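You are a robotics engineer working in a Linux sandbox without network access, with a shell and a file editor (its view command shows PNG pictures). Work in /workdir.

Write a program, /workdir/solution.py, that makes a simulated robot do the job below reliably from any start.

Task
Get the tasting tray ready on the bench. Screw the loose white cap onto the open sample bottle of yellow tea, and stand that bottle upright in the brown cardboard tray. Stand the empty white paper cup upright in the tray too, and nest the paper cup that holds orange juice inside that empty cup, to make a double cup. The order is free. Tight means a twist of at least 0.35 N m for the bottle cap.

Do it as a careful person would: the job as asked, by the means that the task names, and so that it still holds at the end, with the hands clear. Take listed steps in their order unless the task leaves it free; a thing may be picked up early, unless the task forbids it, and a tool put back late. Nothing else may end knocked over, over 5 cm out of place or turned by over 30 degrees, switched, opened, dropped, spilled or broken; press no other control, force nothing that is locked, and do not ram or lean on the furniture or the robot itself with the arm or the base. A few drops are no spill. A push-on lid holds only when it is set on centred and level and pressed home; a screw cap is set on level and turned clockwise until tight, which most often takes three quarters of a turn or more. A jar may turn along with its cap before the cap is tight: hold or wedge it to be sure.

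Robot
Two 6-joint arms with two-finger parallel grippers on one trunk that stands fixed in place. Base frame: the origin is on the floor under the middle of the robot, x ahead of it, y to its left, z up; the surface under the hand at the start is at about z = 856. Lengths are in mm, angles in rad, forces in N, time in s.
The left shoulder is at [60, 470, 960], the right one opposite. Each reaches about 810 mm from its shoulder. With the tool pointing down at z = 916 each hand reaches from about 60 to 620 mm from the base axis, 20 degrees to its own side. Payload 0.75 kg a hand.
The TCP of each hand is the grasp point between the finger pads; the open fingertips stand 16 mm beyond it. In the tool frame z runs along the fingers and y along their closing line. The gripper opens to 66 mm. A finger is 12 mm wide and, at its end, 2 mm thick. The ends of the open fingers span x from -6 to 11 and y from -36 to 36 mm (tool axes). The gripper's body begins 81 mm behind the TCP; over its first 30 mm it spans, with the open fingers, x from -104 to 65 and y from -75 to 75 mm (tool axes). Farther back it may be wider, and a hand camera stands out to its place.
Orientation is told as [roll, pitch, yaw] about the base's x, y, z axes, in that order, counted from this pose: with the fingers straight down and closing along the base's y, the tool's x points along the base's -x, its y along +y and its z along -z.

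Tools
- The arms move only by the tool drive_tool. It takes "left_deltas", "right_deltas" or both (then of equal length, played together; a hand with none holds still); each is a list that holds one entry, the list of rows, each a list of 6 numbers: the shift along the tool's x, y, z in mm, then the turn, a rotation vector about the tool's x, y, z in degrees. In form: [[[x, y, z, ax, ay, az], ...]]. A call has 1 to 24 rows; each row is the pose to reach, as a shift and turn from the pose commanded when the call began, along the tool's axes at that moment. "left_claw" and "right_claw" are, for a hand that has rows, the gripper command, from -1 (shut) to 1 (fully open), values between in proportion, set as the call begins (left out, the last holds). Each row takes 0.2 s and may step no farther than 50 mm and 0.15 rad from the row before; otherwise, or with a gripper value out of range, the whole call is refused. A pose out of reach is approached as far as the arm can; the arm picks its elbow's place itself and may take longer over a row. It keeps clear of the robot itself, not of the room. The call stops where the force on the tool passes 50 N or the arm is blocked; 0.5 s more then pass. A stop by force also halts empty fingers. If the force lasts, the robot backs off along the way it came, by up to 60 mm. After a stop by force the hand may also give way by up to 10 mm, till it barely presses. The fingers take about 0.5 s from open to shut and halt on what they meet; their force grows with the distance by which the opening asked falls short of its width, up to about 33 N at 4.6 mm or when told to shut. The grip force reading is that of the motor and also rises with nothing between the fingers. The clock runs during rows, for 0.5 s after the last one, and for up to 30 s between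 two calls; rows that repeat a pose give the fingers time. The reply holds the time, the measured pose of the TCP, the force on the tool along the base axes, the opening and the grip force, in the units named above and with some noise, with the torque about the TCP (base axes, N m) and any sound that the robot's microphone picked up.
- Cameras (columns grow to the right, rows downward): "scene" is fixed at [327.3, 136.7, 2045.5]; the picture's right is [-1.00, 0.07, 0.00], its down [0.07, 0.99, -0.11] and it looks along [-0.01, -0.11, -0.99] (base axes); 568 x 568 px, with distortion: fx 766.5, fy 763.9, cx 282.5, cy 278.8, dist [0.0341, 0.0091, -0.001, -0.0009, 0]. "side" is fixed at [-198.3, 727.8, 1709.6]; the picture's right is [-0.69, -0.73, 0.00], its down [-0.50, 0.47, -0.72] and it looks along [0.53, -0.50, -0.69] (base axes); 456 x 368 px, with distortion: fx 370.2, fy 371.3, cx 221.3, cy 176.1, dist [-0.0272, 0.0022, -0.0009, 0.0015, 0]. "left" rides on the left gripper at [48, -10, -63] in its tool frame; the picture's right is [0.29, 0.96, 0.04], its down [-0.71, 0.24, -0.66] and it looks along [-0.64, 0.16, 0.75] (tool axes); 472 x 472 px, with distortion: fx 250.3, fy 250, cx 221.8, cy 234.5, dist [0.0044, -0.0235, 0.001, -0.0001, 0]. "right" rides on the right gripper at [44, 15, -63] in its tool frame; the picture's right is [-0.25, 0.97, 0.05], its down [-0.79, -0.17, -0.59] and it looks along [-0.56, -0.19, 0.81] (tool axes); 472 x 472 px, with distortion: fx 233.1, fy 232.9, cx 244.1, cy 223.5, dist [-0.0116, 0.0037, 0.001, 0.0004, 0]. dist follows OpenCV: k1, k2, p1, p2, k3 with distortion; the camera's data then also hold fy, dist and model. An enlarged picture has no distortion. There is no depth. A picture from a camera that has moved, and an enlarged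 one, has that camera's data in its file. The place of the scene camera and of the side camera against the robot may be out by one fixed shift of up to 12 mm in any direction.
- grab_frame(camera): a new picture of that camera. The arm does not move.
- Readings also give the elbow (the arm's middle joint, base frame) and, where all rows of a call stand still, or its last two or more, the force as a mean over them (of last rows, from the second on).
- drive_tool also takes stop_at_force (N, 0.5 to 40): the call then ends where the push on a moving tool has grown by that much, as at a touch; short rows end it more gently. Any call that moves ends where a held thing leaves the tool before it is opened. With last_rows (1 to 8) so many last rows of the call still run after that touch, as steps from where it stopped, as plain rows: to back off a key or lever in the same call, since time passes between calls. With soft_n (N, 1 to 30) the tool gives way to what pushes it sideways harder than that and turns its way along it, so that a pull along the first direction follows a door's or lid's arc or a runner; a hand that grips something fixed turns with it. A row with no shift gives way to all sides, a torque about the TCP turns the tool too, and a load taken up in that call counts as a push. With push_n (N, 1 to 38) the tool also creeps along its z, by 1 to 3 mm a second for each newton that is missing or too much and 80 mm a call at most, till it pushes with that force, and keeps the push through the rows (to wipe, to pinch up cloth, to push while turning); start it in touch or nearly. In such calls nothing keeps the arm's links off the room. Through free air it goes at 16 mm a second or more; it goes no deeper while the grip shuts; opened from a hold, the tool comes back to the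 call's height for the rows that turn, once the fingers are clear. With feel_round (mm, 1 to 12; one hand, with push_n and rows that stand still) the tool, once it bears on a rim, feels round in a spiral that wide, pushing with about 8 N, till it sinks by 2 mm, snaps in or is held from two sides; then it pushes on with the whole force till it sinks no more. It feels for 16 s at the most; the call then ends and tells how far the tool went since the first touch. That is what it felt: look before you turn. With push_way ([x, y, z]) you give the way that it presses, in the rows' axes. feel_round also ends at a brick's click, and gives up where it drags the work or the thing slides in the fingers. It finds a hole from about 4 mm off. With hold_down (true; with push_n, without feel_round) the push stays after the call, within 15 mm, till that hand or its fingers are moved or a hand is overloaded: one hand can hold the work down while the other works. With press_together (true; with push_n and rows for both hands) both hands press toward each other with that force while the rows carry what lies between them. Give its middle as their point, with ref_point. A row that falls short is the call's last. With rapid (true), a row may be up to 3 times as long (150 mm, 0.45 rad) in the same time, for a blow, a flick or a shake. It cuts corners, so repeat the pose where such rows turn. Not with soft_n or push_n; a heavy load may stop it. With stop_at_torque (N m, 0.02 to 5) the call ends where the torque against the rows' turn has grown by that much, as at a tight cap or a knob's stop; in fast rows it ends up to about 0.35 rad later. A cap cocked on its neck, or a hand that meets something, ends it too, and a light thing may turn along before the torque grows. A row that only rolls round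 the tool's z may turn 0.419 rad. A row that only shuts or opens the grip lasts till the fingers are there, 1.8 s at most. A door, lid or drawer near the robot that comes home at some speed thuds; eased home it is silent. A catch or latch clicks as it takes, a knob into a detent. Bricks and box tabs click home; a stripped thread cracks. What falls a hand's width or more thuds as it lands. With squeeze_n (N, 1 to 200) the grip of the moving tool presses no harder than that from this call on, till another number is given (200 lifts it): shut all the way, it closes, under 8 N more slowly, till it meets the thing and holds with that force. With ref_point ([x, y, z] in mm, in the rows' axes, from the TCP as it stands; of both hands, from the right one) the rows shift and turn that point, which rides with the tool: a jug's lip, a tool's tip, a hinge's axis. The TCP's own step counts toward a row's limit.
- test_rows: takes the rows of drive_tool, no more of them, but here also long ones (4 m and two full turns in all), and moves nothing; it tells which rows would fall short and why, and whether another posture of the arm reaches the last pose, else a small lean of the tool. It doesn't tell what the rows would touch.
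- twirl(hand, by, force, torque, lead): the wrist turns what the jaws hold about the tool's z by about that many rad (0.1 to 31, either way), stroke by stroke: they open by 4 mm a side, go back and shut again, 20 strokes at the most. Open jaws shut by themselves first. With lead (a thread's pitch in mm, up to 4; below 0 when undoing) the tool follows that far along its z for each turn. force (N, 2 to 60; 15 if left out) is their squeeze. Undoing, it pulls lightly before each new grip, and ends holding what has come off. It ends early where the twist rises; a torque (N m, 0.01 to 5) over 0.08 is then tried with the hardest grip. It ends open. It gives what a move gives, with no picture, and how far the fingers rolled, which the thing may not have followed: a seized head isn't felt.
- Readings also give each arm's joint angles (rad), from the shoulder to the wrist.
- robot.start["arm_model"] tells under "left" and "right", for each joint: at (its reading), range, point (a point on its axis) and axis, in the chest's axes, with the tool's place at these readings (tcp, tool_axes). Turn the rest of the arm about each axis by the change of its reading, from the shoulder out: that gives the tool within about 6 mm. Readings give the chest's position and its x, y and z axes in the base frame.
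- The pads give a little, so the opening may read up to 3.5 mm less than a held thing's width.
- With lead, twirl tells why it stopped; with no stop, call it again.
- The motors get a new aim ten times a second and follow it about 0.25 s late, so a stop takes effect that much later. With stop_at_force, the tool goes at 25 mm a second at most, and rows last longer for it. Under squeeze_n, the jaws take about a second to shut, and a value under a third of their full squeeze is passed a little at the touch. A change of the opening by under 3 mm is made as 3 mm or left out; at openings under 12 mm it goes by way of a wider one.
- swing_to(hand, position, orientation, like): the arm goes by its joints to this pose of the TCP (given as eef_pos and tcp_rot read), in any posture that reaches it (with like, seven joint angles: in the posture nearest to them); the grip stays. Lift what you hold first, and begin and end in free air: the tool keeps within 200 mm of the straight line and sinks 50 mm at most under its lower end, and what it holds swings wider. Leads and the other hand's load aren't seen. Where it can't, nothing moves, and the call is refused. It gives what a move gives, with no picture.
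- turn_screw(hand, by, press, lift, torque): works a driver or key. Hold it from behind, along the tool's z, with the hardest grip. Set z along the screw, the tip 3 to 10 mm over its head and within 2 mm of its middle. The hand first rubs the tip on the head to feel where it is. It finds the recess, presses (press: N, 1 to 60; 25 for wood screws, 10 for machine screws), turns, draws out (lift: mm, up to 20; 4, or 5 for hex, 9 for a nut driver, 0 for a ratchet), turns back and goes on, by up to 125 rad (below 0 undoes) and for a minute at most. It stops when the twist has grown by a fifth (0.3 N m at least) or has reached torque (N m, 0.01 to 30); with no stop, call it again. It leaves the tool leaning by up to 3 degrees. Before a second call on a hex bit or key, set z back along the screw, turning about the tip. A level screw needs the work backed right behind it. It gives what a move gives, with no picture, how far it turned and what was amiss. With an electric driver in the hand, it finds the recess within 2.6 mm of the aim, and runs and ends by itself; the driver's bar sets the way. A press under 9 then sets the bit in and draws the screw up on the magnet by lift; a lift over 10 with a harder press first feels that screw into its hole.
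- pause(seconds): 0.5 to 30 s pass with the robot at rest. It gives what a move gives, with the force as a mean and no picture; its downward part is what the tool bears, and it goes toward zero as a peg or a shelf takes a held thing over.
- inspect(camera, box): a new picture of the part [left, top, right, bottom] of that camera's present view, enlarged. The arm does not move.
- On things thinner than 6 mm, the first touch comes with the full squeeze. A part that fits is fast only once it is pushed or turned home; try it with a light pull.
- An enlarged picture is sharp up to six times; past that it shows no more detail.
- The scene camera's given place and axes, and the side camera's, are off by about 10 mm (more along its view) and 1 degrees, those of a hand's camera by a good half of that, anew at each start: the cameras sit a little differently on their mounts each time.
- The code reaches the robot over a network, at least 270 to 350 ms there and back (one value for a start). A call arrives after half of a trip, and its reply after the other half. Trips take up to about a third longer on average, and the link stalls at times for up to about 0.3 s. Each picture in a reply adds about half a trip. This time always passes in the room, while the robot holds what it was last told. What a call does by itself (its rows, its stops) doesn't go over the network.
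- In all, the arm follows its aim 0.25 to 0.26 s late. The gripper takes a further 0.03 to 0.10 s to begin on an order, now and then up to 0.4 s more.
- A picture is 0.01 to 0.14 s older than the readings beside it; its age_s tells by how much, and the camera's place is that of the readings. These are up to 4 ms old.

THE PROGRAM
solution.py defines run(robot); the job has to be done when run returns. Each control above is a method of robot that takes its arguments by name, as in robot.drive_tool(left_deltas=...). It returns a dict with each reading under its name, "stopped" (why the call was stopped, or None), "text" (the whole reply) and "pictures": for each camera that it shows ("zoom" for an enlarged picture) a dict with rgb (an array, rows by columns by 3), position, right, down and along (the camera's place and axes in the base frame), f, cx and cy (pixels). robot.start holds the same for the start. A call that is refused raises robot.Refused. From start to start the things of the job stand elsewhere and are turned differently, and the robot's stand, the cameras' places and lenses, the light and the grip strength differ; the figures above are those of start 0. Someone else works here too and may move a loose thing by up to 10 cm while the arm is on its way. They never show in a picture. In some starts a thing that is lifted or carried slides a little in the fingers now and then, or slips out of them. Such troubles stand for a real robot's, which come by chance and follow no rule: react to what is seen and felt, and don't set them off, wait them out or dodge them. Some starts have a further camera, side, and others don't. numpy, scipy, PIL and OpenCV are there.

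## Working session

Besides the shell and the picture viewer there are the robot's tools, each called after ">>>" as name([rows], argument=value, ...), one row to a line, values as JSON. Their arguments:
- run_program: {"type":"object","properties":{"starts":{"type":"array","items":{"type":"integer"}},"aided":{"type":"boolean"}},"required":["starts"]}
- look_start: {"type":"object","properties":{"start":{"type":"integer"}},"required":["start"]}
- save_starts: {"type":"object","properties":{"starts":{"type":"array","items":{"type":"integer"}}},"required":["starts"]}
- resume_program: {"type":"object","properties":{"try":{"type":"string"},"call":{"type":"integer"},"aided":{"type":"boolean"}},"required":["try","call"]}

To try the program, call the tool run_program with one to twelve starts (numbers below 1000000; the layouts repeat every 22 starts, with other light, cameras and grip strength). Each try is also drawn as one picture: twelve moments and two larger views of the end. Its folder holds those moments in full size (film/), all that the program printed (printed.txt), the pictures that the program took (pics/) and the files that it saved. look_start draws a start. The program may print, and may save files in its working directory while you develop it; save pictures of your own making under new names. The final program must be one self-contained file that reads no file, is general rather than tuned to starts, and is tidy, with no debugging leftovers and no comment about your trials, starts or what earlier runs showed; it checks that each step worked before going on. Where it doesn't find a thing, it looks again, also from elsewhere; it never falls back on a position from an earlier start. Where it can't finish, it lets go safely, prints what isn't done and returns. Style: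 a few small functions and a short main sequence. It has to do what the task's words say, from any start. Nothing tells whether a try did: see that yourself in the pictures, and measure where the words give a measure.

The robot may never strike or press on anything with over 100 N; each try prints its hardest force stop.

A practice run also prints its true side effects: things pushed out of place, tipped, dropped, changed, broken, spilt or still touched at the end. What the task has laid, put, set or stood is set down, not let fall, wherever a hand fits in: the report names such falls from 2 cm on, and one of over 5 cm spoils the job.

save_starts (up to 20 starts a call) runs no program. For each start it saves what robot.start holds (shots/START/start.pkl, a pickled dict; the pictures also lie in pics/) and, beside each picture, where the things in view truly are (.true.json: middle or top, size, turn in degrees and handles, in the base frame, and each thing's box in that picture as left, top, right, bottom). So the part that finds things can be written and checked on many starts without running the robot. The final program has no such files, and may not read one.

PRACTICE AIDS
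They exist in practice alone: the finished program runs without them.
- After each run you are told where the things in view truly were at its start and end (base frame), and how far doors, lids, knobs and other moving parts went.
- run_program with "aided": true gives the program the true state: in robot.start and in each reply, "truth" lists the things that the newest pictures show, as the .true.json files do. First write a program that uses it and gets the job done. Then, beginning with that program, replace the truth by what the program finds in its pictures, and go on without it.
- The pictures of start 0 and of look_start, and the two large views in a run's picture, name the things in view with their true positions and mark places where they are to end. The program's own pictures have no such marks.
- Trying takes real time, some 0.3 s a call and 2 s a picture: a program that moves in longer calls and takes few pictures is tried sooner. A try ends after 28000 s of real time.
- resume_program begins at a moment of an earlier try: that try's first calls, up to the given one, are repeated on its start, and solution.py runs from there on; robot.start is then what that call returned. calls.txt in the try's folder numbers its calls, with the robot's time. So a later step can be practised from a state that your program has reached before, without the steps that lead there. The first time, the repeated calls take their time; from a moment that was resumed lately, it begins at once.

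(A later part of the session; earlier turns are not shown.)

```bash
cd /workdir && ls && wc -l src/*.py && cat src/a_head.py
```

```text
dev
pics
runs
shots
solution.py
src
start0
  320 src/a_head.py
  148 src/b_see.py
  127 src/c_plan.py
  288 src/d_job.py
   46 src/z_dev.py
  929 total
"""Get the tasting tray ready: cap the sample bottle, stand it in the tray, and double the cups there.

The hands first look around and calibrate their joints and cameras from those pictures.
All places below are in that calibrated frame, in mm.
"""
from dataclasses import dataclass, replace
from itertools import combinations, product

import cv2
import numpy as np
from scipy.optimize import least_squares
from scipy.spatial.transform import Rotation

UP = np.array([0.0, 0.0, 1.0])
LEVEL = 1 - UP
STILL = [[0] * 6]
FINGERS_DOWN = np.diag([-1.0, 1.0, -1.0])
JOINTS = [0, 1, 3, 4, 5, 6]  # the readings that belong to real joints
ARM_LENGTH, HAND_LENGTH = 606.0, 200.0  # shoulder to wrist, wrist to TCP
ROUGH_BENCH = 860.0
# Likely size of an arm's errors: joint zeros (deg), camera shift (mm), camera turn (deg).
ERROR_SIZE = np.array([1, .4, .5, 2.5, 1.5, 2, 6, 4, 6, .35, .35, .01])
# Where the left hand looks around (the right one mirrors it): x, y, height, lean, tilt, yaw.
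SURVEY = [(290, 340, 290, 0, 0, -20), (390, 340, 250, 10, 20, 15), (450, 260, 230, 0, 0, -55),
          (440, 160, 230, -10, 25, -25), (350, 140, 260, 0, 5, 0), (290, 150, 220, 15, 40, -15),
          (270, 240, 230, -10, 15, 25), (350, 270, 230, 0, 45, -45), (340, 230, 270, 10, -10, -35),
          (300, 320, 220, -15, 15, -70), (260, 370, 260, 0, 30, -25)]


class Unfinished(Exception):
    """A step could not be done."""


def require(condition, trouble):
    if not condition:
        raise Unfinished(trouble)


def excess(value, limit, scale):
    return (np.maximum(value - limit, 0) / scale) ** 2


def unit(v):
    return v / np.linalg.norm(v, axis=-1, keepdims=True)


def turn(degrees):
    return Rotation.from_rotvec(degrees, degrees=True).as_matrix()


def attitude(lean, tilt, yaw):
    """Tool axes for fingers that point `tilt` degrees from straight down, towards `yaw`."""
    return Rotation.from_euler("xyz", [lean, -tilt, yaw], degrees=True).as_matrix() @ FINGERS_DOWN


class View:
    """A picture of a hand camera, with the camera's place and axes."""

    def __init__(self, arm, picture):
        self.arm, self.rgb, self.joints = arm, picture["rgb"], arm.joint_lines()
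        self.lens = np.array([[picture["f"], 0, picture["cx"]],
                              [0, picture.get("fy", picture["f"]), picture["cy"]], [0, 0, 1]])
        self.dist = np.array(picture.get("dist", np.zeros(5)), float)
        self.read = (np.array(picture["position"]), np.array([picture[k] for k in ("right", "down", "along")]).T)
        self.tool_axes = arm.reading()[1]
        self.correct(arm.errors)

    def correct(self, errors):
        place = self.read[0] + self.tool_axes @ errors[6:9]
        axes = turn(self.tool_axes @ errors[9:]) @ self.read[1]
        self.place, self.axes = corrected(place, axes, self.joints, errors)

    def rays(self, pixels):
        flat = cv2.undistortPoints(pixels.reshape(-1, 1, 2), self.lens, self.dist)[:, 0]
        return unit(np.c_[flat, np.ones(len(flat))])

    def pixels(self, points):
        q = ((points - self.place) @ self.axes).astype(np.float32)
        depth = np.maximum(q[..., 2], 1e-3)
        x, y = np.clip(q[..., 0] / depth, -9, 9), np.clip(q[..., 1] / depth, -9, 9)
        k1, k2, p1, p2, k3 = self.dist.tolist()
        r = np.minimum(x * x + y * y, 2.0)
        gain = 1 + r * (k1 + r * (k2 + r * k3)) + 2 * (p1 * y + p2 * x)
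        flat = np.stack([x * gain + p2 * r, y * gain + p1 * r], -1)
        return flat * np.float32(self.lens.diagonal()[:2]) + np.float32(self.lens[:2, 2])


def corrected(place, axes, joints, errors):
    """Where a pose on the hand truly is, given the errors of the joints' zeros."""
    spins = turn(joints[1] * errors[:6, None])
    for point, spin in zip(joints[0][::-1], spins[::-1]):
        place, axes = spin @ (place - point) + point, spin @ axes
    return place, axes


class Arm:
    """One arm, moved by its calibrated pose. Both arms share the newest readings."""

    def __init__(self, robot, side, readings):
        self.robot, self.side, self.readings = robot, side, readings
        self.model = robot.start["arm_model"][side]
        self.shoulder = self.joint_lines()[0][1]
        self.sign = np.sign(self.shoulder[1])
        self.errors = np.zeros(len(ERROR_SIZE))
        self.pull = np.zeros(6)  # where each motor stands in its joint's play, from -1 to 1
        self.load, self.taken_with = None, None  # what the hand carries, and the tool axes that it was taken with
        self.sag = 0  # how much lower than meant it was gripped

    def __getitem__(self, name):
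        return np.array(self.readings[f"{self.side}_{name}"])

    def reading(self):
        return self["eef_pos"], Rotation.from_euler("xyz", self["tcp_rot"]).as_matrix() @ FINGERS_DOWN

    def pose(self):
        return corrected(*self.reading(), self.joint_lines(), self.errors)

    def joint_lines(self):
        """A point on each joint's axis, and that axis, from the shoulder out."""
        spin, shift, points, axes = np.eye(3), np.array(self.readings["chest position"]), [], []
        for j in JOINTS:
            points.append(spin @ self.model["point"][j] + shift)
            axes.append(unit(spin @ self.model["axis"][j]))
            more = turn(axes[-1] * np.degrees(self["joint angles"][j] - self.model["at"][j]))
            spin, shift = more @ spin, more @ (shift - points[-1]) + points[-1]
        return np.array(points), np.array(axes)

    def facing(self, place, tilt, swivel=0):
        """Tool axes for fingers that point `tilt` degrees from straight down, `swivel` degrees off the arm's line."""
        out = place - self.shoulder
        return attitude(0, tilt, np.degrees(np.arctan2(out[1], out[0])) + swivel)

    def strain(self, place, axes, bend=1):
        """Above 0 where a pose stretches the arm far, or doesn't bend the wrist down (1) or up (-1)."""
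        out = place - HAND_LENGTH * axes[:, 2] - self.shoulder
        stretch = np.linalg.norm(out)
        dip = np.arccos(min(stretch / ARM_LENGTH, 1)) - np.arcsin(out[2] / stretch)
        under_forearm = -np.cos(dip) * UP - np.sin(dip) * unit(out * LEVEL)
        return excess(stretch, 545, 12) + excess(0.25, bend * under_forearm @ axes[:, 2], 0.06)

    def call(self, tool, **args):
        try:
            reply = getattr(self.robot, tool)(**args)
        except self.robot.Refused as refusal:
            raise Unfinished(f"the {self.side} arm refused a move ({refusal})") from refusal
        self.readings.update(reply)
        return reply

    def effects(self):
        """How each joint shifts (mm) and turns (deg) the tool, per rad."""
        points, lines = self.joint_lines()
        return np.c_[np.cross(lines, self["eef_pos"] - points), np.degrees(lines)].T

    def in_joints(self, step):
        return np.linalg.lstsq(self.effects(), step, rcond=0.003)[0]

    def play(self):
        """Half of the turn that each joint has to be told before it reverses. The shoulder's grows with the reach."""
        reach = np.linalg.norm((self.joint_lines()[0][4] - self.shoulder) * LEVEL)
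        return np.array([4, 10 + 0.072 * reach, 12, 3, 7, 4]) / 2000

    def step_to(self, place, axes):
        here, now = self.pose()
        return np.r_[place - here, Rotation.from_matrix(axes @ now.T).as_rotvec(degrees=True)]

    def rows(self, step, pace):
        """Rows that take up the joints' play and ease along a straight step, at about `pace` mm a row."""
        count = int(np.ceil(max(np.linalg.norm(step[:3]) / pace, np.linalg.norm(step[3:]) / 5.5, 2)))
        along = np.arange(1, min(count, 24) + 1)[:, None] / min(count, 24)
        turns = self.in_joints(step)
        take_up = self.effects() @ ((np.sign(turns) - self.pull) * self.play() * (np.abs(turns) > 0.001))
        steps = take_up + step * along ** 2 * (3 - 2 * along) * min(1, 24 / count)
        return (steps.reshape(-1, 3) @ self.reading()[1]).reshape(-1, 6)

    def drive(self, rows, claw=None, **options):
        options[f"{self.side}_deltas"] = [np.asarray(rows, float).tolist()]
        if claw is not None:
            options[f"{self.side}_claw"] = float(claw)
        before, told = self["joint angles"], (np.reshape(rows[-1], (2, 3)) @ self.reading()[1].T).ravel()
        reply = self.call("drive_tool", **options)
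        turned, told = (self["joint angles"] - before)[JOINTS], self.in_joints(told)
        self.pull = np.where(np.abs(turned) > 0.0025, np.sign(told), np.clip(self.pull + told / self.play(), -1, 1))
        return reply

    def follow(self, rows):
        stopped = self.drive(rows)["stopped"]
        require(not stopped, f"the {self.side} hand was held up ({stopped})")

    def move(self, place, axes, pace=25):
        for _ in range(4):
            rows = self.rows(self.step_to(place, axes), pace)
            self.follow(rows)
            if len(rows) < 24:
                break
        require(np.linalg.norm(self.pose()[0] - place) < 45, f"the {self.side} hand could not reach its goal")

    def nudge(self, place, axes, slack=(0.8, 0.8, 1.5)):
        """Take up what the soft joints have left of a move. The shoulder sticks most, so the wrist leans instead."""
        for _ in range(6):
            step = self.step_to(place, axes)
            if (np.abs(step[:3]) < slack).all() or self.has_landed():
                break
            step[np.abs(step) < np.r_[np.multiply(slack, 0.5), 1, 1, 1]] = 0
            effects, weights = np.delete(self.effects(), 1, 1), np.repeat([1, 0.3], 3)
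            self.follow(self.rows(effects @ np.linalg.lstsq(effects * weights[:, None], step * weights, rcond=0.01)[0], 3))

    def approach(self, place, axes, stops, way=-UP, slack=(0.8, 0.8, 1.5)):
        """Ease the last stretch along `way`, getting back on the line at `stops` mm before the end."""
        for short in stops:
            self.move(place - short * way, axes, 6)
            self.nudge(place - way * ((place - self.pose()[0]) @ way), axes, (1.5, 1.5, 3))
            if self.has_landed():
                return
        self.move(place, axes, 3)
        self.nudge(place, axes, slack)

    def lift(self, height):
        place, axes = self.pose()
        self.move(place + height * UP, axes, 8)

    def roll(self, to, pace=23, **options):
        """Turn the hand about its own axis till the last joint reads `to` degrees; less is clockwise."""
        by = np.degrees(self["joint angles"][-1]) - to
        count = min(24, int(abs(by) / pace) + 1)
        return self.drive(np.linspace(0, [0, 0, 0, 0, 0, by], count + 1)[1:], **options)

    def swing(self, place, axes):
        """Go by the joints, for ways on which the wrist passes through straight."""
        like = self["joint angles"] * [1, 1, 1, 1, 0, 0, 0]
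        angles = Rotation.from_matrix(axes @ FINGERS_DOWN).as_euler("xyz")
        self.call("swing_to", hand=self.side, position=place.tolist(), orientation=angles.tolist(), like=like.tolist())

    def holds(self, thing):
        return thing.widths[0] < self["grip_width"] < thing.widths[1]

    def has_landed(self):
        """Whether the load bears on something. It does so early where it has slid in the fingers."""
        return self.load and self["force"][2] > 16

    def check_grip(self, thing):
        require(self.holds(thing), f"the {thing.name} is not in the {self.side} hand")

    def grip(self, thing):
        self.drive(STILL * 4, -1, squeeze_n=thing.squeeze)
        self.check_grip(thing)

    def release(self):
        """Open the hand. Where something halts the fingers, rise a little and try again."""
        for _ in range(3):
            self.drive(STILL, 1)
            if self["grip_width"] > 62:
                self.load = None
                return
            self.lift(5)
        raise Unfinished(f"the {self.side} hand did not open")

    def look(self):
        return View(self, self.robot.grab_frame(camera=self.side)["pictures"][self.side])


def survey(arms, outward=0):
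    """Look at the bench from many poses with both hands."""
    views = []
    for x, y, height, lean, tilt, yaw in SURVEY:
        rows = [arm.rows(arm.step_to(np.array([x, (y + outward) * arm.sign, ROUGH_BENCH + height]),
                                     attitude(lean * arm.sign, tilt, yaw * arm.sign)), 28) for arm in arms]
        count = min(24, max(map(len, rows)) + 1)
        arms[0].call("drive_tool", **{f"{arm.side}_deltas": [np.pad(r, ((0, count - len(r)), (0, 0)), "edge").tolist()]
                                      for arm, r in zip(arms, rows)})
        views += [arm.look() for arm in arms]
    return views


def match_features(views):
    """For each feature seen in two views: the views' numbers, its number in the first, and both rays in camera axes."""
    sift = cv2.SIFT_create(1500, contrastThreshold=0.02, enable_precise_upscale=True)
    spots, looks, pairs, rays = [], [], [], []
    for view in views:
        keys, codes = sift.detectAndCompute(cv2.cvtColor(view.rgb, cv2.COLOR_RGB2GRAY), None)
        spots.append(np.array([key.pt for key in keys]))
        looks.append(np.sqrt(codes / codes.sum(1, keepdims=True)))
    for i, j in combinations(range(len(views)), 2):
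        unlike = 1 - looks[i] @ looks[j].T
        best, two = unlike.argmin(1), np.partition(unlike, 1, axis=1)
        good = (unlike.argmin(0)[best] == np.arange(len(best))) & (two[:, 0] < 0.6 * two[:, 1])
        good &= np.linalg.norm(spots[i] - spots[j][best], axis=1) > 4  # the fingers never move in the picture
        if good.any():
            pairs += [(i, j, feature) for feature in np.flatnonzero(good)]
            rays.append(np.stack([views[i].rays(spots[i][good]), views[j].rays(spots[j][best[good]])], 1))
    return np.array(pairs), np.vstack(rays)


def calibrate(arms, views):
    """Find the errors of both arms that make all rays to the same feature meet. Returns how many matches agree."""
    pairs, rays = match_features(views)

    def misses(guess, pooled):
        for arm, errors in zip(arms, guess.reshape(2, -1)):
            arm.errors = errors * ERROR_SIZE
        for view in views:
            view.correct(view.arm.errors)
        places = np.array([view.place for view in views])
        first, second = np.einsum("nkij,nkj->kni", np.array([view.axes for view in views])[pairs[:, :2]], rays)
        base = places[pairs[:, 0]] - places[pairs[:, 1]]
        apart, sweep = np.cross(second, first), np.cross(base, second)
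        group = pairs[:, 2] * len(views) + pairs[:, 0] if pooled else np.arange(len(pairs))
        nearness = np.bincount(group, (apart * sweep).sum(1))[group] / np.bincount(group, (sweep ** 2).sum(1))[group]
        return unit(first + np.clip(nearness, 0, 0.01)[:, None] * base) - second

    def costs(guess, scale, pooled):
        miss = misses(guess, pooled) / scale
        size = (miss ** 2).sum(1, keepdims=True) + 1e-12
        return np.r_[(miss * np.sqrt(np.log1p(size) / size)).ravel(), guess]

    guess = np.zeros(2 * len(ERROR_SIZE))
    for scale, pooled in ((0.05, False), (0.012, False), (0.003, False), (0.005, True), (0.002, True)):
        near = np.linalg.norm(misses(guess, pooled), axis=1) < 5 * scale
        pairs, rays = pairs[near], rays[near]
        guess = least_squares(costs, guess, args=(scale, pooled), max_nfev=8).x
    return np.sum(np.linalg.norm(misses(guess, True), axis=1) < 0.003)
```

```bash
cd /workdir && cat src/d_job.py
```

```text
def measure_bench(bench, arms, views):
    """Calibrate the arms, and find the bench's height, by the cap that lies on it, and its front edge."""
    matches = calibrate(arms, views)
    note("matches", matches); np.save("err.npy", [arm.errors for arm in arms])
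    require(matches > 300, "the pictures did not fit together")
    top = best_circle(views, CAP, WORK_MIDDLE + (ROUGH_BENCH + CAP.mark) * UP, WORK_REACH, 2, (-12, -4, 4, 12))[0]
    top, vote = best_circle(views[::2], CAP, top, 8, 0.5, np.arange(-7, 7.1, 0.5))
    note("level vote %.2f" % vote)
    require(vote > CAP.sure, "the cap was not found")
    bench.level = top[2] - CAP.mark
    bench.front = find_front(views, bench.level)


def look_around(bench, arms, outward):
    """Find the tray and the things anew."""
    def spot(thing):
        foot = find(bench, views, thing, WORK_MIDDLE, WORK_REACH, thing.sure)
        if foot is not None:
            bench.feet[thing] = foot
        return foot is not None

    views = survey(arms, outward)
    if bench.front is None:
        measure_bench(bench, arms, views)
    bench.tray = find_tray(views, bench.level)
    bench.feet.clear()
    spot(BOTTLE if spot(CAP) else CAPPED)
    if not spot(DOUBLE):
        spot(EMPTY), spot(JUICE)
    note(bench.level, np.array(bench.front) * [100, 1], bench.tray[0], bench.tray[2])


def locate(bench, arm, thing):
    """Look again, from close by, where a thing stands."""
    foot = find(bench, [arm.look()], thing, bench.feet[thing], 14, 0.33)
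    require(foot is not None, f"the {thing.name} is not where it was expected")
    note("moved", foot - bench.feet[thing])
    bench.feet[thing] = foot
    return foot


def travel(bench, arm, place, axes):
    """Up, across and down, as low as leaves room for the hand and its load. The open bottle rather goes round."""
    (here, now), load = arm.pose(), arm.load
    parts, spin = np.linspace(0, 1, 17)[:, None], Rotation.from_matrix(now.T @ axes).as_rotvec(degrees=True)
    body = HAND @ (now @ turn(parts * spin)).transpose(0, 2, 1)
    if load:
        rim = turn(np.arange(0, 360, 30)[:, None] * UP) @ [load.radius, 0, -load.hold - load.ahead]
        body = np.concatenate([body, np.tile(rim, (len(parts), 1, 1))], 1)
    for level, bow in product(min(here[2], place[2]) + np.arange(0, 220, 5), (0, 0.2, -0.2) if load is BOTTLE else (0,)):
        start, end = (np.r_[point[:2], max(point[2], level)] for point in (here, place))
        way = start + parts * (end - start) + bow * (1 - np.abs(2 * parts - 1)) * np.cross(end - start, UP)
        if bench.gap(way[:, None] + body - 10 * UP, load) > 14:
            break
    if start[2] > here[2] + 2:
        arm.lift(start[2] - here[2])
    if np.linalg.norm(spin) > 120 and abs(arm["joint angles"][-1]) > 1:
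        arm.roll(0, 8 if load else 23)
    if bow:
        arm.move(way[8], now @ turn(spin / 2), 15)
    arm.move(end, axes, 15 if load else 25)
    if end[2] > place[2] + 2:
        arm.nudge(end, axes, (3, 3, 10))
    if load: arm.look()  # dev
    arm.move(place, axes, 10)


def park(bench, arm):
    place = np.array([280, 360 * arm.sign, bench.level + 235])
    if np.linalg.norm(arm.pose()[0] - place) > 50:
        travel(bench, arm, place, arm.facing(place, 0))


def above(thing, foot, axes):
    """Where the hand waits over a thing."""
    return grip_place(thing, foot, axes) + (thing.height - thing.hold + 45) * UP


def pick(bench, arm, thing, axes):
    travel(bench, arm, above(thing, bench.feet[thing], axes), axes)
    arm.approach(grip_place(thing, locate(bench, arm, thing), axes), axes, (38, 22, 8))
    arm.look()  # dev
    arm.grip(thing)
    arm.look()  # dev
    note("offset", arm.pose()[1].T @ (bench.feet[thing] + thing.hold * UP - arm.pose()[0]))
    arm.load, arm.taken_with = thing, axes
    arm.sag = (grip_place(thing, bench.feet[thing], axes) - arm.pose()[0])[2]
    arm.lift(30)
    arm.check_grip(thing)
    arm.look()  # dev


def lower(arm, foot, axes, stops=(20, 6)):
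    """Set down what the hand carries, and draw the hand off it."""
    thing = arm.load
    arm.approach(grip_place(thing, foot, axes) + (1 - arm.sag) * UP, axes, stops, slack=(1.5, 1.5, 1))
    if thing in (JUICE, DOUBLE):
        arm.call("pause", seconds=10)  # sloshing juice would set the light cups rocking
    arm.check_grip(thing)
    arm.look()  # dev
    arm.release()
    arm.move(above(thing, foot, axes) + 10 * UP, axes, 8)


def put(bench, arm, foot, axes):
    thing = arm.load
    travel(bench, arm, grip_place(thing, foot, axes) + 30 * UP, axes)
    lower(arm, foot, axes)
    bench.feet[thing] = foot
    locate(bench, arm, thing)


def carry(bench, arm, thing, goal):
    take, leave = plan_carry(bench, arm, thing, goal, 85 if bench.outside_tray(goal) < 0 else 45)
    pick(bench, arm, thing, take)
    put(bench, arm, goal, leave)


def nest(bench, arm):
    take, leave = plan_carry(bench, arm, JUICE, bench.feet[EMPTY] + NESTED * UP, 75, EMPTY)
    pick(bench, arm, JUICE, take)
    aside = 40 * unit(leave[:, 0] * LEVEL) - 65 * leave[:, 1]  # so that the one cup does not hide the other
    travel(bench, arm, grip_place(JUICE, bench.feet[EMPTY], leave) + 95 * UP + aside, leave)
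    foot = locate(bench, arm, EMPTY)
    arm.move(grip_place(JUICE, foot, leave) + 95 * UP, leave, 10)
    lower(arm, foot + NESTED * UP, leave, (62, 48, 20, 6))
    del bench.feet[EMPTY], bench.feet[JUICE]
    bench.feet[DOUBLE] = foot
    locate(bench, arm, DOUBLE)


def steady(bench, right, bottle):
    """Hold the standing bottle by its body."""
    axes = right.facing(bench.feet[bottle], 45)
    travel(bench, right, bench.feet[bottle] + 215 * UP - 70 * unit(axes[:, 2] * LEVEL), axes)
    place = locate(bench, right, bottle) + STEADY_HEIGHT * UP
    axes = plan_steady(bench, right, bench.feet[bottle])[1]
    start = place - STEADY_RUN * axes[:, 2]
    right.swing(start + 90 * UP - 40 * axes[:, 2], axes)
    right.move(start + 50 * UP, axes, 10)
    right.move(start, axes, 6)
    right.nudge(start, axes, (2, 2, 3))
    right.approach(place, axes, (36, 20, 7), axes[:, 2], (1.5, 1.5, 4))
    right.grip(bottle)


def leave_bottle(bench, right):
    place, axes = right.pose()
    right.move(place + 45 * UP, axes, 8)
    right.move(place + 100 * UP - (STEADY_RUN + 40) * axes[:, 2], axes, 12)
    place = np.array([300, -150, bench.level + 240])
    right.swing(place, right.facing(place, 20))


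def seat_cap(bench, left, axes):
    """Lower the cap over the neck. Where it lands on the rim, feel round for the way in."""
    over = grip_place(CAP, bench.feet[BOTTLE] + (BOTTLE.height + 35) * UP, axes)
    aside = 20 * axes[:, 0]  # so that the cap does not hide the neck
    travel(bench, left, over + aside, turn(180 * UP) @ axes)
    from_one_side = locate(bench, left, BOTTLE)
    left.roll(WOUND, 13)
    left.move(over - aside, axes, 10)
    bench.feet[BOTTLE] = (from_one_side + locate(bench, left, BOTTLE)) / 2
    on_rim = grip_place(CAP, bench.feet[BOTTLE] + BOTTLE.height * UP, axes)
    left.approach(on_rim + 3 * UP, axes, (24, 7), slack=(0.7, 0.7, 2.5))
    left.check_grip(CAP)
    left.look()  # dev
    for search in ({}, {"feel_round": 4}, {"feel_round": 7}):
        left.drive(STILL * 8, push_n=6, **search)
        left.look()  # dev
        note('sunk', on_rim - left.pose()[0])
        if left.pose()[0][2] < on_rim[2] - 6:
            del bench.feet[CAP]
            bench.feet[CAPPED], left.load = bench.feet.pop(BOTTLE), None
            return
    raise Unfinished("the cap did not go onto the neck")


def ease_tight(left):
    """Turn on in small steps till the wrist feels the full twist."""
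    for _ in range(14):
        left.drive([[0, 0, 0, 0, 0, 2.5]] * 2)
        if left["wrist_torque"][2] > TWIST:
            return True
    return False


def screw_down(left, place):
    """Run the cap down stroke by stroke. A stroke's stop springs back, so the last degrees are eased in."""
    for _ in range(5):
        stopped = left.roll(-WOUND, 13, push_n=4, stop_at_torque=0.4)["stopped"]
        left.look()  # dev
        left.release()
        left.roll(WOUND)
        left.nudge(place, left.pose()[1], (1.2, 1.2, 3))
        left.grip(CAP)
        if stopped and ease_tight(left):
            left.look()  # dev
            return
    raise Unfinished("the cap did not come tight")


def double_cups(bench, left, right):
    outer = DOUBLE if DOUBLE in bench.feet else EMPTY
    if not bench.in_tray(outer):
        carry(bench, right, outer, plan_tray(bench, left, right)[0])
    if outer is EMPTY:
        nest(bench, right)


def close_bottle(bench, left, right):
    bottle = CAPPED if CAPPED in bench.feet else BOTTLE
    meeting = plan_meeting(bench, left, right, bottle)
    if bottle is BOTTLE and (np.linalg.norm(meeting - bench.feet[CAP]) < 110 or
                             best_swivel(bench, left, CAP, bench.feet[CAP], 0, 80, BOTTLE)[0] > 1.5):
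        carry(bench, left, CAP, plan_aside(bench, left, meeting))
    if np.linalg.norm(meeting - bench.feet[bottle]) > 0:
        carry(bench, left, bottle, meeting)
    if bottle is BOTTLE:
        pick(bench, left, CAP, best_swivel(bench, left, CAP, bench.feet[CAP], 0, 80)[1])
    park(bench, left)
    steady(bench, right, bottle)
    axes = left.facing(meeting, 0, WOUND)
    on_neck = (CAPPED.height - CAP.height) * UP
    if bottle is BOTTLE:
        seat_cap(bench, left, axes)
    else:
        travel(bench, left, above(CAPPED, bench.feet[CAPPED], axes), axes)
        left.approach(grip_place(CAP, locate(bench, left, CAPPED) + on_neck, axes), axes, (22, 8))
        left.grip(CAP)
    screw_down(left, grip_place(CAP, bench.feet[CAPPED] + on_neck, axes))
    bench.tight = True


def stand_bottle(bench, left, right):
    require(bench.tight, "its cap is not tight")
    carry(bench, left, CAPPED, plan_tray(bench, left, right)[1])


def clear_hands(bench, arms):
    """Let go and draw both hands back. What one still carries goes back to where it was taken."""
    for arm in arms:
        if not (arm.load and arm.holds(arm.load)):
            arm.release()
        if arm.pose()[1][2, 2] > -0.3:  # only the hand round the bottle lies level
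            leave_bottle(bench, arm)
        if arm.load in (None, CAP):
            park(bench, arm)
    for arm in arms:
        if arm.load:
            put(bench, arm, bench.feet[arm.load], arm.taken_with)
            park(bench, arm)


WOUND, TWIST = 150, 0.55
STEPS = [("the cups are not doubled in the tray", lambda bench: bench.in_tray(DOUBLE), double_cups),
         ("the cap is not tight on the bottle", lambda bench: bench.tight, close_bottle),
         ("the bottle does not stand in the tray", lambda bench: bench.in_tray(CAPPED), stand_bottle)]


def tried(action, *args):
    try:
        action(*args)
    except Unfinished as trouble:
        print("setback:", trouble); note("TROUBLE", trouble)
        return False
    return True


def run(robot):
    readings, bench = dict(robot.start), Bench()
    arms = [Arm(robot, side, readings) for side in ("left", "right")]
    failed = []
    for attempt in range(9):
        if not tried(look_around, bench, arms, 30 * (attempt // 2 % 3)):
            continue
        to_do = [step for _, done, step in STEPS if not done(bench) and failed.count(step) < 3]
        if not to_do:
            break
        for step in to_do:
            if not tried(step, bench, *arms) & tried(clear_hands, bench, arms):
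                failed.append(step)
                break
    for missing, done, _ in STEPS:
        if not done(bench):
            print("not done:", missing)
```

```bash
cd /workdir && cat src/b_see.py src/c_plan.py src/z_dev.py
```

```text
@dataclass(frozen=True)
class Thing:
    """A round thing. It is seen by a level circle `mark` above its foot."""
    name: str
    height: float
    radius: float
    mark: float
    edges: tuple  # (radius, weight); where `power` is 1, a weight above 0 means brighter outside
    power: int
    sure: float  # the least vote for its circle
    hold: float  # the height at which it is gripped
    ahead: float  # how far beyond the TCP the fingers grip it
    widths: tuple  # the least and the greatest opening of a hand that holds it
    squeeze: float


TRAY_FLOOR, TRAY_RIM, NESTED = 4.5, 56.0, 25.0
CAP = Thing("cap", 16.3, 20, 16.3, ((19.05, -1.0),), 1, 0.65, 10, 9, (35, 43), 26)
BOTTLE = Thing("bottle", 146, 29, 133.3, ((19.9, -0.6), (16.8, 0.6)), 1, 0.46, 83, 0, (48, 61), 26)
CAPPED = replace(BOTTLE, name="capped bottle", height=150, mark=150, edges=((19.05, 1.0),), power=2)
EMPTY = Thing("empty cup", 66.5, 29.5, 66.5, ((29.0, 1.0),), 2, 0.36, 61, 0, (34, 61), 5.5)
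JUICE = replace(EMPTY, name="juice cup", hold=68)  # the fingertips must end well over the outer cup's rim
DOUBLE = replace(EMPTY, name="double cup", height=EMPTY.height + NESTED, mark=EMPTY.mark + NESTED)
WORK_MIDDLE, WORK_REACH = np.array([420.0, 0.0, 0.0]), (230, 470)


def level_grid(middle, reach, step):
    x, y = (np.arange(-r, r + step / 2, step) for r in np.broadcast_to(reach, 2))
    return np.stack(np.meshgrid(x, y, 0, indexing="ij"), -1)[:, :, 0] + middle


def flatten(view, grid):
    """The view's colours at the grid's points, the bench's grey being 1, and where they can be seen."""
    bright = view.rgb[::4, ::4].reshape(-1, 3)
    grey = np.median(bright[bright.min(1) > 0.6 * np.percentile(bright.min(1), 80)], axis=0)
    colours = cv2.remap(view.rgb.astype(np.float32), view.pixels(grid), None, cv2.INTER_CUBIC) / np.float32(grey)
    clear = cv2.erode(((view.rgb / grey).max(2) > 0.42).astype(np.uint8), np.ones((5, 5)), borderValue=0)
    return colours, cv2.remap(clear, view.pixels(grid), None, cv2.INTER_NEAREST).astype(np.float32)


def edge_field(view, grid):
    """The ways in which the whiteness rises, as complex numbers of a length up to 1, and where they can be seen."""
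    colours, seen = flatten(view, grid)
    dx, dy = np.gradient(cv2.GaussianBlur(colours.min(2), (0, 0), 0.8))
    slope = (dx + 1j * dy) * seen
    grain = 2.5 * np.median(np.abs(slope[seen > 0])) if seen.any() else 1
    return slope / np.hypot(np.abs(slope), grain + 1e-4), seen


def circle_votes(views, thing, grid):
    """For each point of a level grid, how well the views show the thing's circle round it, from 0 to 1."""
    step = grid[1, 0, 0] - grid[0, 0, 0]
    out = level_grid(0, step * np.ceil((thing.edges[0][0] + 4) / step), step) @ [1, 1j, 0]
    bands = [np.exp(-0.5 * ((np.abs(out) - radius) / max(0.6 * step, 0.5)) ** 2) for radius, _ in thing.edges]
    pattern = sum(w * band / band.sum() for band, (_, w) in zip(bands, thing.edges)) * np.exp(1j * thing.power * np.angle(out))
    fields, sight = 0, 0
    for view in views:
        field, seen = edge_field(view, grid)
        ray = view.place - grid
        weight = np.float32(np.clip(ray[..., 2] / np.linalg.norm(ray, axis=2) ** 2 * 300, 0, 1) ** 2)
        fields, sight = fields + weight * field ** thing.power, sight + weight * seen

    def gather(image, kernel):
        return cv2.filter2D(np.float32(image), -1, np.float32(kernel), borderType=cv2.BORDER_CONSTANT)

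    votes = gather(fields.real, pattern.real) + gather(fields.imag, pattern.imag)
    return votes / np.maximum(gather(sight, bands[0] / bands[0].sum()), 0.6 + 0.012 * len(views))


def best_circle(views, thing, middle, reach, step, rises=(0,)):
    """The middle of the best circle near `middle`, at one of the given rises above it, and its vote."""
    found = []
    for rise in rises:
        grid = level_grid(middle + rise * UP, np.add(reach, thing.edges[0][0] + 3), step)
        votes = circle_votes(views, thing, grid)
        votes[(np.abs(grid - middle)[..., :2] > reach).any(2)] = -1
        found.append((grid[np.unravel_index(votes.argmax(), votes.shape)], votes.max()))
    return max(found, key=lambda item: item[1])


def holds_juice(views, rim):
    """Whether the views into a cup show orange."""
    orange, sight = 0, 1e-6
    for view in views:
        colours, seen = flatten(view, level_grid(rim - 12 * UP, 14, 2))
        weight = seen * unit(view.place - rim)[2] ** 4
        orange += (weight * (colours[..., 2] < 0.5 * colours[..., 0])).sum()
        sight += weight.sum()
    return orange / sight > 0.15


def find(bench, views, thing, middle, reach, sure):
    """The foot of the thing, if it stands within `reach` of `middle`."""
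    grid = bench.ground(level_grid(middle, np.add(reach, thing.radius + 3), 1.25)) + thing.mark * UP
    votes = circle_votes(views, thing, grid) * (np.abs(grid - middle)[..., :2] <= reach).all(2)
    for other in set(bench.feet) & {BOTTLE, CAPPED} - {thing}:  # the bottle's body is as round as a cup's rim
        votes[np.linalg.norm((grid - bench.feet[other]) * LEVEL, axis=2) < 30] = 0
    for _ in range(3):
        peak = grid[np.unravel_index(votes.argmax(), votes.shape)]
        votes[np.linalg.norm(grid - peak, axis=2) < 30] = 0
        mark, vote = best_circle(views, thing, peak, 3, 0.5)
        note("find", thing.name, mark, "vote %.2f" % vote, "views", len(views))
        if vote > sure and (thing is BOTTLE or holds_juice(views, mark) == (thing in (JUICE, DOUBLE))):
            return mark - thing.mark * UP
        if votes.max() < sure / 2:
            break
    return None


def brownness(views, grid):
    """For each point on the bench, how brown most views show it, both there and at rim height above it."""
    browns = [np.zeros(grid.shape[:2])] * 2
    for view in views:
        colours, seen = map(np.array, zip(*(flatten(view, grid + rise * UP) for rise in (2, TRAY_RIM - 2))))
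        red, green, blue = np.moveaxis(colours, -1, 0)
        brown = np.minimum(red - blue, 2.5 * (red - green)) / np.maximum(red, 0.1)
        browns.append(np.where(seen.all(0), brown.min(0), np.nan))
    return np.nanmedian(browns, axis=0)


def find_tray(views, level):
    """The tray's middle, its two level axes and its half sizes along them."""
    grid = level_grid(WORK_MIDDLE + level * UP, (320, 420), 2)
    brown = brownness(views, grid)
    mask = cv2.morphologyEx(np.uint8(brown > 0.5 * np.percentile(brown, 98)), cv2.MORPH_OPEN, np.ones((5, 5)))
    _, pieces, figures, middles = cv2.connectedComponentsWithStats(mask)  # what stands in the tray cuts it up
    areas = np.r_[0, figures[1:, cv2.CC_STAT_AREA]]
    belongs = (areas > 450) & (np.linalg.norm(middles - middles[areas.argmax()], axis=1) < 100)
    require(belongs.any(), "the tray was not found")
    middle, size, yaw = cv2.minAreaRect(np.float32(grid[belongs[pieces], :2]))
    require(110 < min(size) and max(size) < 290, "the tray was not found")
    return np.r_[middle, level], turn(yaw * UP)[:, :2], np.divide(size, 2)


def find_front(views, level):
    """The bench's front edge, as the slope and offset of x over y."""
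    grid = level_grid(np.array([290, 50, level]), (170, 300), 2)
    fields, seen = map(np.array, zip(*(edge_field(view, grid) for view in views)))
    strength = (fields ** 2).real.sum(0) / (seen.sum(0) + 2)
    x, y = grid[:, 0, 0], grid[0, :, 1]

    def vote(line):
        rows = np.searchsorted(x, np.polyval(line, y)).clip(0, len(x) - 1)
        return np.percentile(strength[rows, np.arange(len(y))], 35)

    return max(product(np.arange(-0.25, 0.25, 0.006), x), key=vote)


# The open hand in slices across the tool's z: z, least x, greatest x, half width along y.
HAND_SLICES = [(16, -6, 6, 39), (-10, -11, 11, 46), (-35, -17, 17, 53), (-60, -21, 21, 58), (-60, 20, 58, 28),
               (-75, 20, 70, 28), (-81, -18, 18, 77), (-100, -104, 0, 28), (-140, -104, 30, 30), (-200, -30, 30, 35)]
HAND = np.array([(x, y, z) for z, low, high, half in HAND_SLICES
                 for x in np.linspace(low, high, 4) for y in np.linspace(-half, half, 7)])
SWIVELS = np.arange(-90, 91, 15)
STEADY_HEIGHT, STEADY_TILT, STEADY_RUN = 90.0, 83.0, 65.0  # how the right hand comes to the bottle's body


class Feet(dict):
    def __missing__(self, thing):
        raise Unfinished(f"the {thing.name} was not found")


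class Bench:
    """Where everything was last seen, and the room that this leaves."""

    def __init__(self):
        self.level, self.front, self.tray, self.feet, self.tight = ROUGH_BENCH, None, None, Feet(), False

    def outside_tray(self, points):
        middle, axes, half = self.tray
        beyond = np.abs((points - middle) @ axes) - half
        return np.linalg.norm(np.maximum(beyond, 0), axis=-1) + np.minimum(beyond.max(-1), 0)

    def ground(self, points):
        """The points of the bench or the tray's floor under these points."""
        return points * LEVEL + (self.level + TRAY_FLOOR * (self.outside_tray(points) < 0))[..., None] * UP

    def in_tray(self, thing):
        return thing in self.feet and self.outside_tray(self.feet[thing]) < -22

    def gap(self, points, *but):
        """How far the points keep from the tray's walls and from the things, `but` for some."""
        gaps = [np.maximum(np.abs(self.outside_tray(points)) - 3, points[..., 2] - self.level - TRAY_RIM - 5)]
        for thing, foot in self.feet.items():
            if thing not in but:
                off = points - foot
                gaps.append(np.maximum(np.hypot(off[..., 0], off[..., 1]) - thing.radius, off[..., 2] - thing.height))
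        return np.min(gaps)

    def trouble(self, arm, place, axes, *but, bend=1):
        return arm.strain(place, axes, bend) + excess(14, self.gap(place + HAND @ axes.T, *but), 4)

    def free_spots(self, thing):
        """Places on the bench, in front of the left arm, where the thing has room to stand."""
        spots = level_grid(np.array([360, 150, self.level]), (140, 230), 10).reshape(-1, 3)
        room = np.minimum(spots[:, 0] - np.polyval(self.front, spots[:, 1]) - 8, self.outside_tray(spots))
        spots = [spot for spot in spots[room > thing.radius + 18] if self.gap(spot, thing, CAP) > thing.radius + 15]
        require(spots, f"there is no room for the {thing.name}")
        return spots


def grip_place(thing, foot, axes):
    return foot + thing.hold * UP - thing.ahead * axes[:, 2]


def best_swivel(bench, arm, thing, foot, tilt, lift, *but):
    """The least trouble of gripping a thing at `foot` and lifting it, and the tool axes for that."""
    def trouble(swivel):
        axes = arm.facing(foot, tilt, swivel)
        place = grip_place(thing, foot, axes)
        return bench.trouble(arm, place, axes, thing, *but) + arm.strain(place + lift * UP, axes) + abs(swivel) / 90

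    swivel = min(SWIVELS, key=trouble)
    return trouble(swivel), arm.facing(foot, tilt, swivel)


def plan_carry(bench, arm, thing, goal, lift, *but):
    """Tool axes for taking a thing and for setting it down, with one tilt, so that it stays upright."""
    plans = []
    for tilt in range(0, 51, 5):
        (first, take), (second, leave) = (best_swivel(bench, arm, thing, foot, tilt, lift, *skip)
                                          for foot, skip in ((bench.feet[thing], ()), (goal, but)))
        plans.append((first + second + abs(tilt - 15) / 30, take, leave, tilt))
    note("plan", thing.name, [(round(p[0], 1), p[3]) for p in sorted(plans, key=lambda p: p[0])[:1]])
    return min(plans, key=lambda plan: plan[0])[1:3]


def plan_tray(bench, left, right):
    """Places in the tray for the cups and for the bottle: apart, and each as near its arm as may be."""
    spots = level_grid(bench.tray[0] + TRAY_FLOOR * UP, 90, 4).reshape(-1, 3)
    cups, bottles = (np.array([bench.feet[thing] for thing in things if bench.in_tray(thing)] or
                              spots[bench.outside_tray(spots) < -margin])
                     for things, margin in (((EMPTY, DOUBLE), 48), ((CAPPED,), 48)))
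    far = [np.linalg.norm((places - arm.shoulder) * LEVEL, axis=1) for places, arm in ((cups, right), (bottles, left))]
    crowded = excess(90, np.linalg.norm(cups[:, None] - bottles, axis=2), 0.5)
    cost = excess(far[0], 520, 30)[:, None] + excess(far[1], 520, 30) + crowded
    i, j = np.unravel_index(cost.argmin(), cost.shape)
    return cups[i], bottles[j]


def plan_steady(bench, right, foot):
    """The least trouble of sliding the right hand round a bottle at `foot`, and the tool axes for that."""
    def trouble(axes):
        return max(bench.trouble(right, foot + STEADY_HEIGHT * UP - back * axes[:, 2], axes, BOTTLE, CAPPED, CAP, bend=-1)
                   for back in (0, STEADY_RUN / 2, STEADY_RUN))

    choices = [(trouble(axes) + abs(swivel) / 40, axes)
               for swivel in (0, -15, -30) for axes in [right.facing(foot, STEADY_TILT, swivel)]]
    return min(choices, key=lambda choice: choice[0])


def plan_meeting(bench, left, right, bottle):
    """A place for the bottle where the right hand can hold it and the left one can turn its cap."""
    def trouble(spot):
        above = left.strain(spot + 200 * UP, FINGERS_DOWN)
        cap_in_way = CAP in bench.feet and np.linalg.norm(spot - bench.feet[CAP]) < 110
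        way = np.linalg.norm(spot - bench.feet[bottle])
        return plan_steady(bench, right, spot)[0] + above + 0.7 * cap_in_way + way / 300 + 0.5 * (way > 0)

    spot = min(bench.free_spots(bottle) + [bench.feet[bottle]], key=trouble)
    note("meeting", spot, "%.1f" % trouble(spot))
    return spot


def plan_aside(bench, left, meeting):
    """A place for the cap, out of the bottle's way and easy to reach from straight above."""
    def trouble(spot):
        near = min(np.linalg.norm(spot - meeting), np.linalg.norm(spot - bench.feet[BOTTLE]) + 30)
        way = np.linalg.norm(spot - bench.feet[CAP])
        return (left.strain(spot + 200 * UP, FINGERS_DOWN) + excess(135, near, 10) +
                excess(70, bench.outside_tray(spot), 10) + way / 300)

    return min(bench.free_spots(CAP), key=trouble)


import pickle as _pk, time as _tm
np.set_printoptions(suppress=True, precision=1, linewidth=200)
class _Proxy:
    def __init__(s, r):
        s._r = r; s.seen = set(); s.start = r.start; s.Refused = r.Refused; s.log = [('start', {}, r.start)]; s.f = open('trace.txt', 'w')
    def __getattr__(s, n):
        def f(**kw):
            rep = getattr(s._r, n)(**kw); s.log.append((n, kw, dict(rep)))
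            h = kw.get('hand') or ('left' if 'left_deltas' in kw else 'right' if 'right_deltas' in kw else None)
            a = {k: ((len(v[0]), np.array(v[0][-1])) if k.endswith('deltas') else np.round(v, 2) if isinstance(v, (float, list)) else v) for k, v in kw.items()}
            line = f"{len(s.log) - 1} {rep.get('time', '')} {n} " + ' '.join(f'{k}={v[0]}x{v[1]}' if k.endswith('deltas') else f'{k}={v}' for k, v in a.items()).replace('_deltas=', ' ')
            if h and h + '_force' in rep: line += f" -> {rep[h + '_eef_pos']} F{rep[h + '_force']} Tz{rep[h + '_wrist_torque'][2]} w{rep[h + '_grip_width']} g{rep[h + '_grip_force']}"
            if n not in ('grab_frame', 'inspect'):
                line += ''.join(' !! ' + l for l in rep['text'].split('\n') if not l.startswith(('time', 'left_', 'right_', 'chest', 'left joints', 'right joints')))
                if rep.get('stopped'): line += ' STOP ' + str(rep['stopped'])
            print(line, file=s.f, flush=True)
            for x in (rep.get('truth') or []) if n == 'grab_frame' else []:
                if x['name'] in ('tea sample bottle', 'paper tasting cup', 'cardboard delivery tray') or (x['name'] == 'bottle cap' and x['centre'][1] < 420 and x['centre'][0] < 560):
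                    t = f"   T {x['name'].split()[-1]} {[int(c) for c in x['centre']]} yaw {x.get('yaw')} tilt {x.get('tilt')} foot {x['foot_top_z'][0]}"
                    if t not in s.seen: s.seen.add(t); print(t, file=s.f, flush=True)
            return rep
        return f
def note(*a):
    print('   #', *a, file=_P.f, flush=True)
def _wrap(name):
    g = getattr(Arm, name)
    def f(self, place, *a, **k):
        r = g(self, place, *a, **k); note(name, 'err', self.pose()[0] - place, 'q', self['joint angles'][4:]); return r
    setattr(Arm, name, f)
_wrap('move'); _wrap('nudge')
def _say(name):
    g = globals()[name]
    def f(*a, **k):
        note('==', name, *[x.name for x in a if isinstance(x, Thing)])
        if isinstance(a[0], Bench): _B[len(_P.log) - 1] = dict(a[0].__dict__, feet={t.name: f for t, f in a[0].feet.items()})
        return g(*a, **k)
    globals()[name] = f
for _n in ('pick', 'lower', 'travel', 'steady', 'seat_cap', 'screw_down', 'leave_bottle', 'clear_hands', 'look_around'): _say(_n)
_run = run; _B = {}
def run(robot):
    global _P
    _P = _Proxy(robot)
    try: _run(_P)
    finally: _pk.dump(_P.log, open('log.pkl', 'wb')); _pk.dump(_B, open('bench.pkl', 'wb'))
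```

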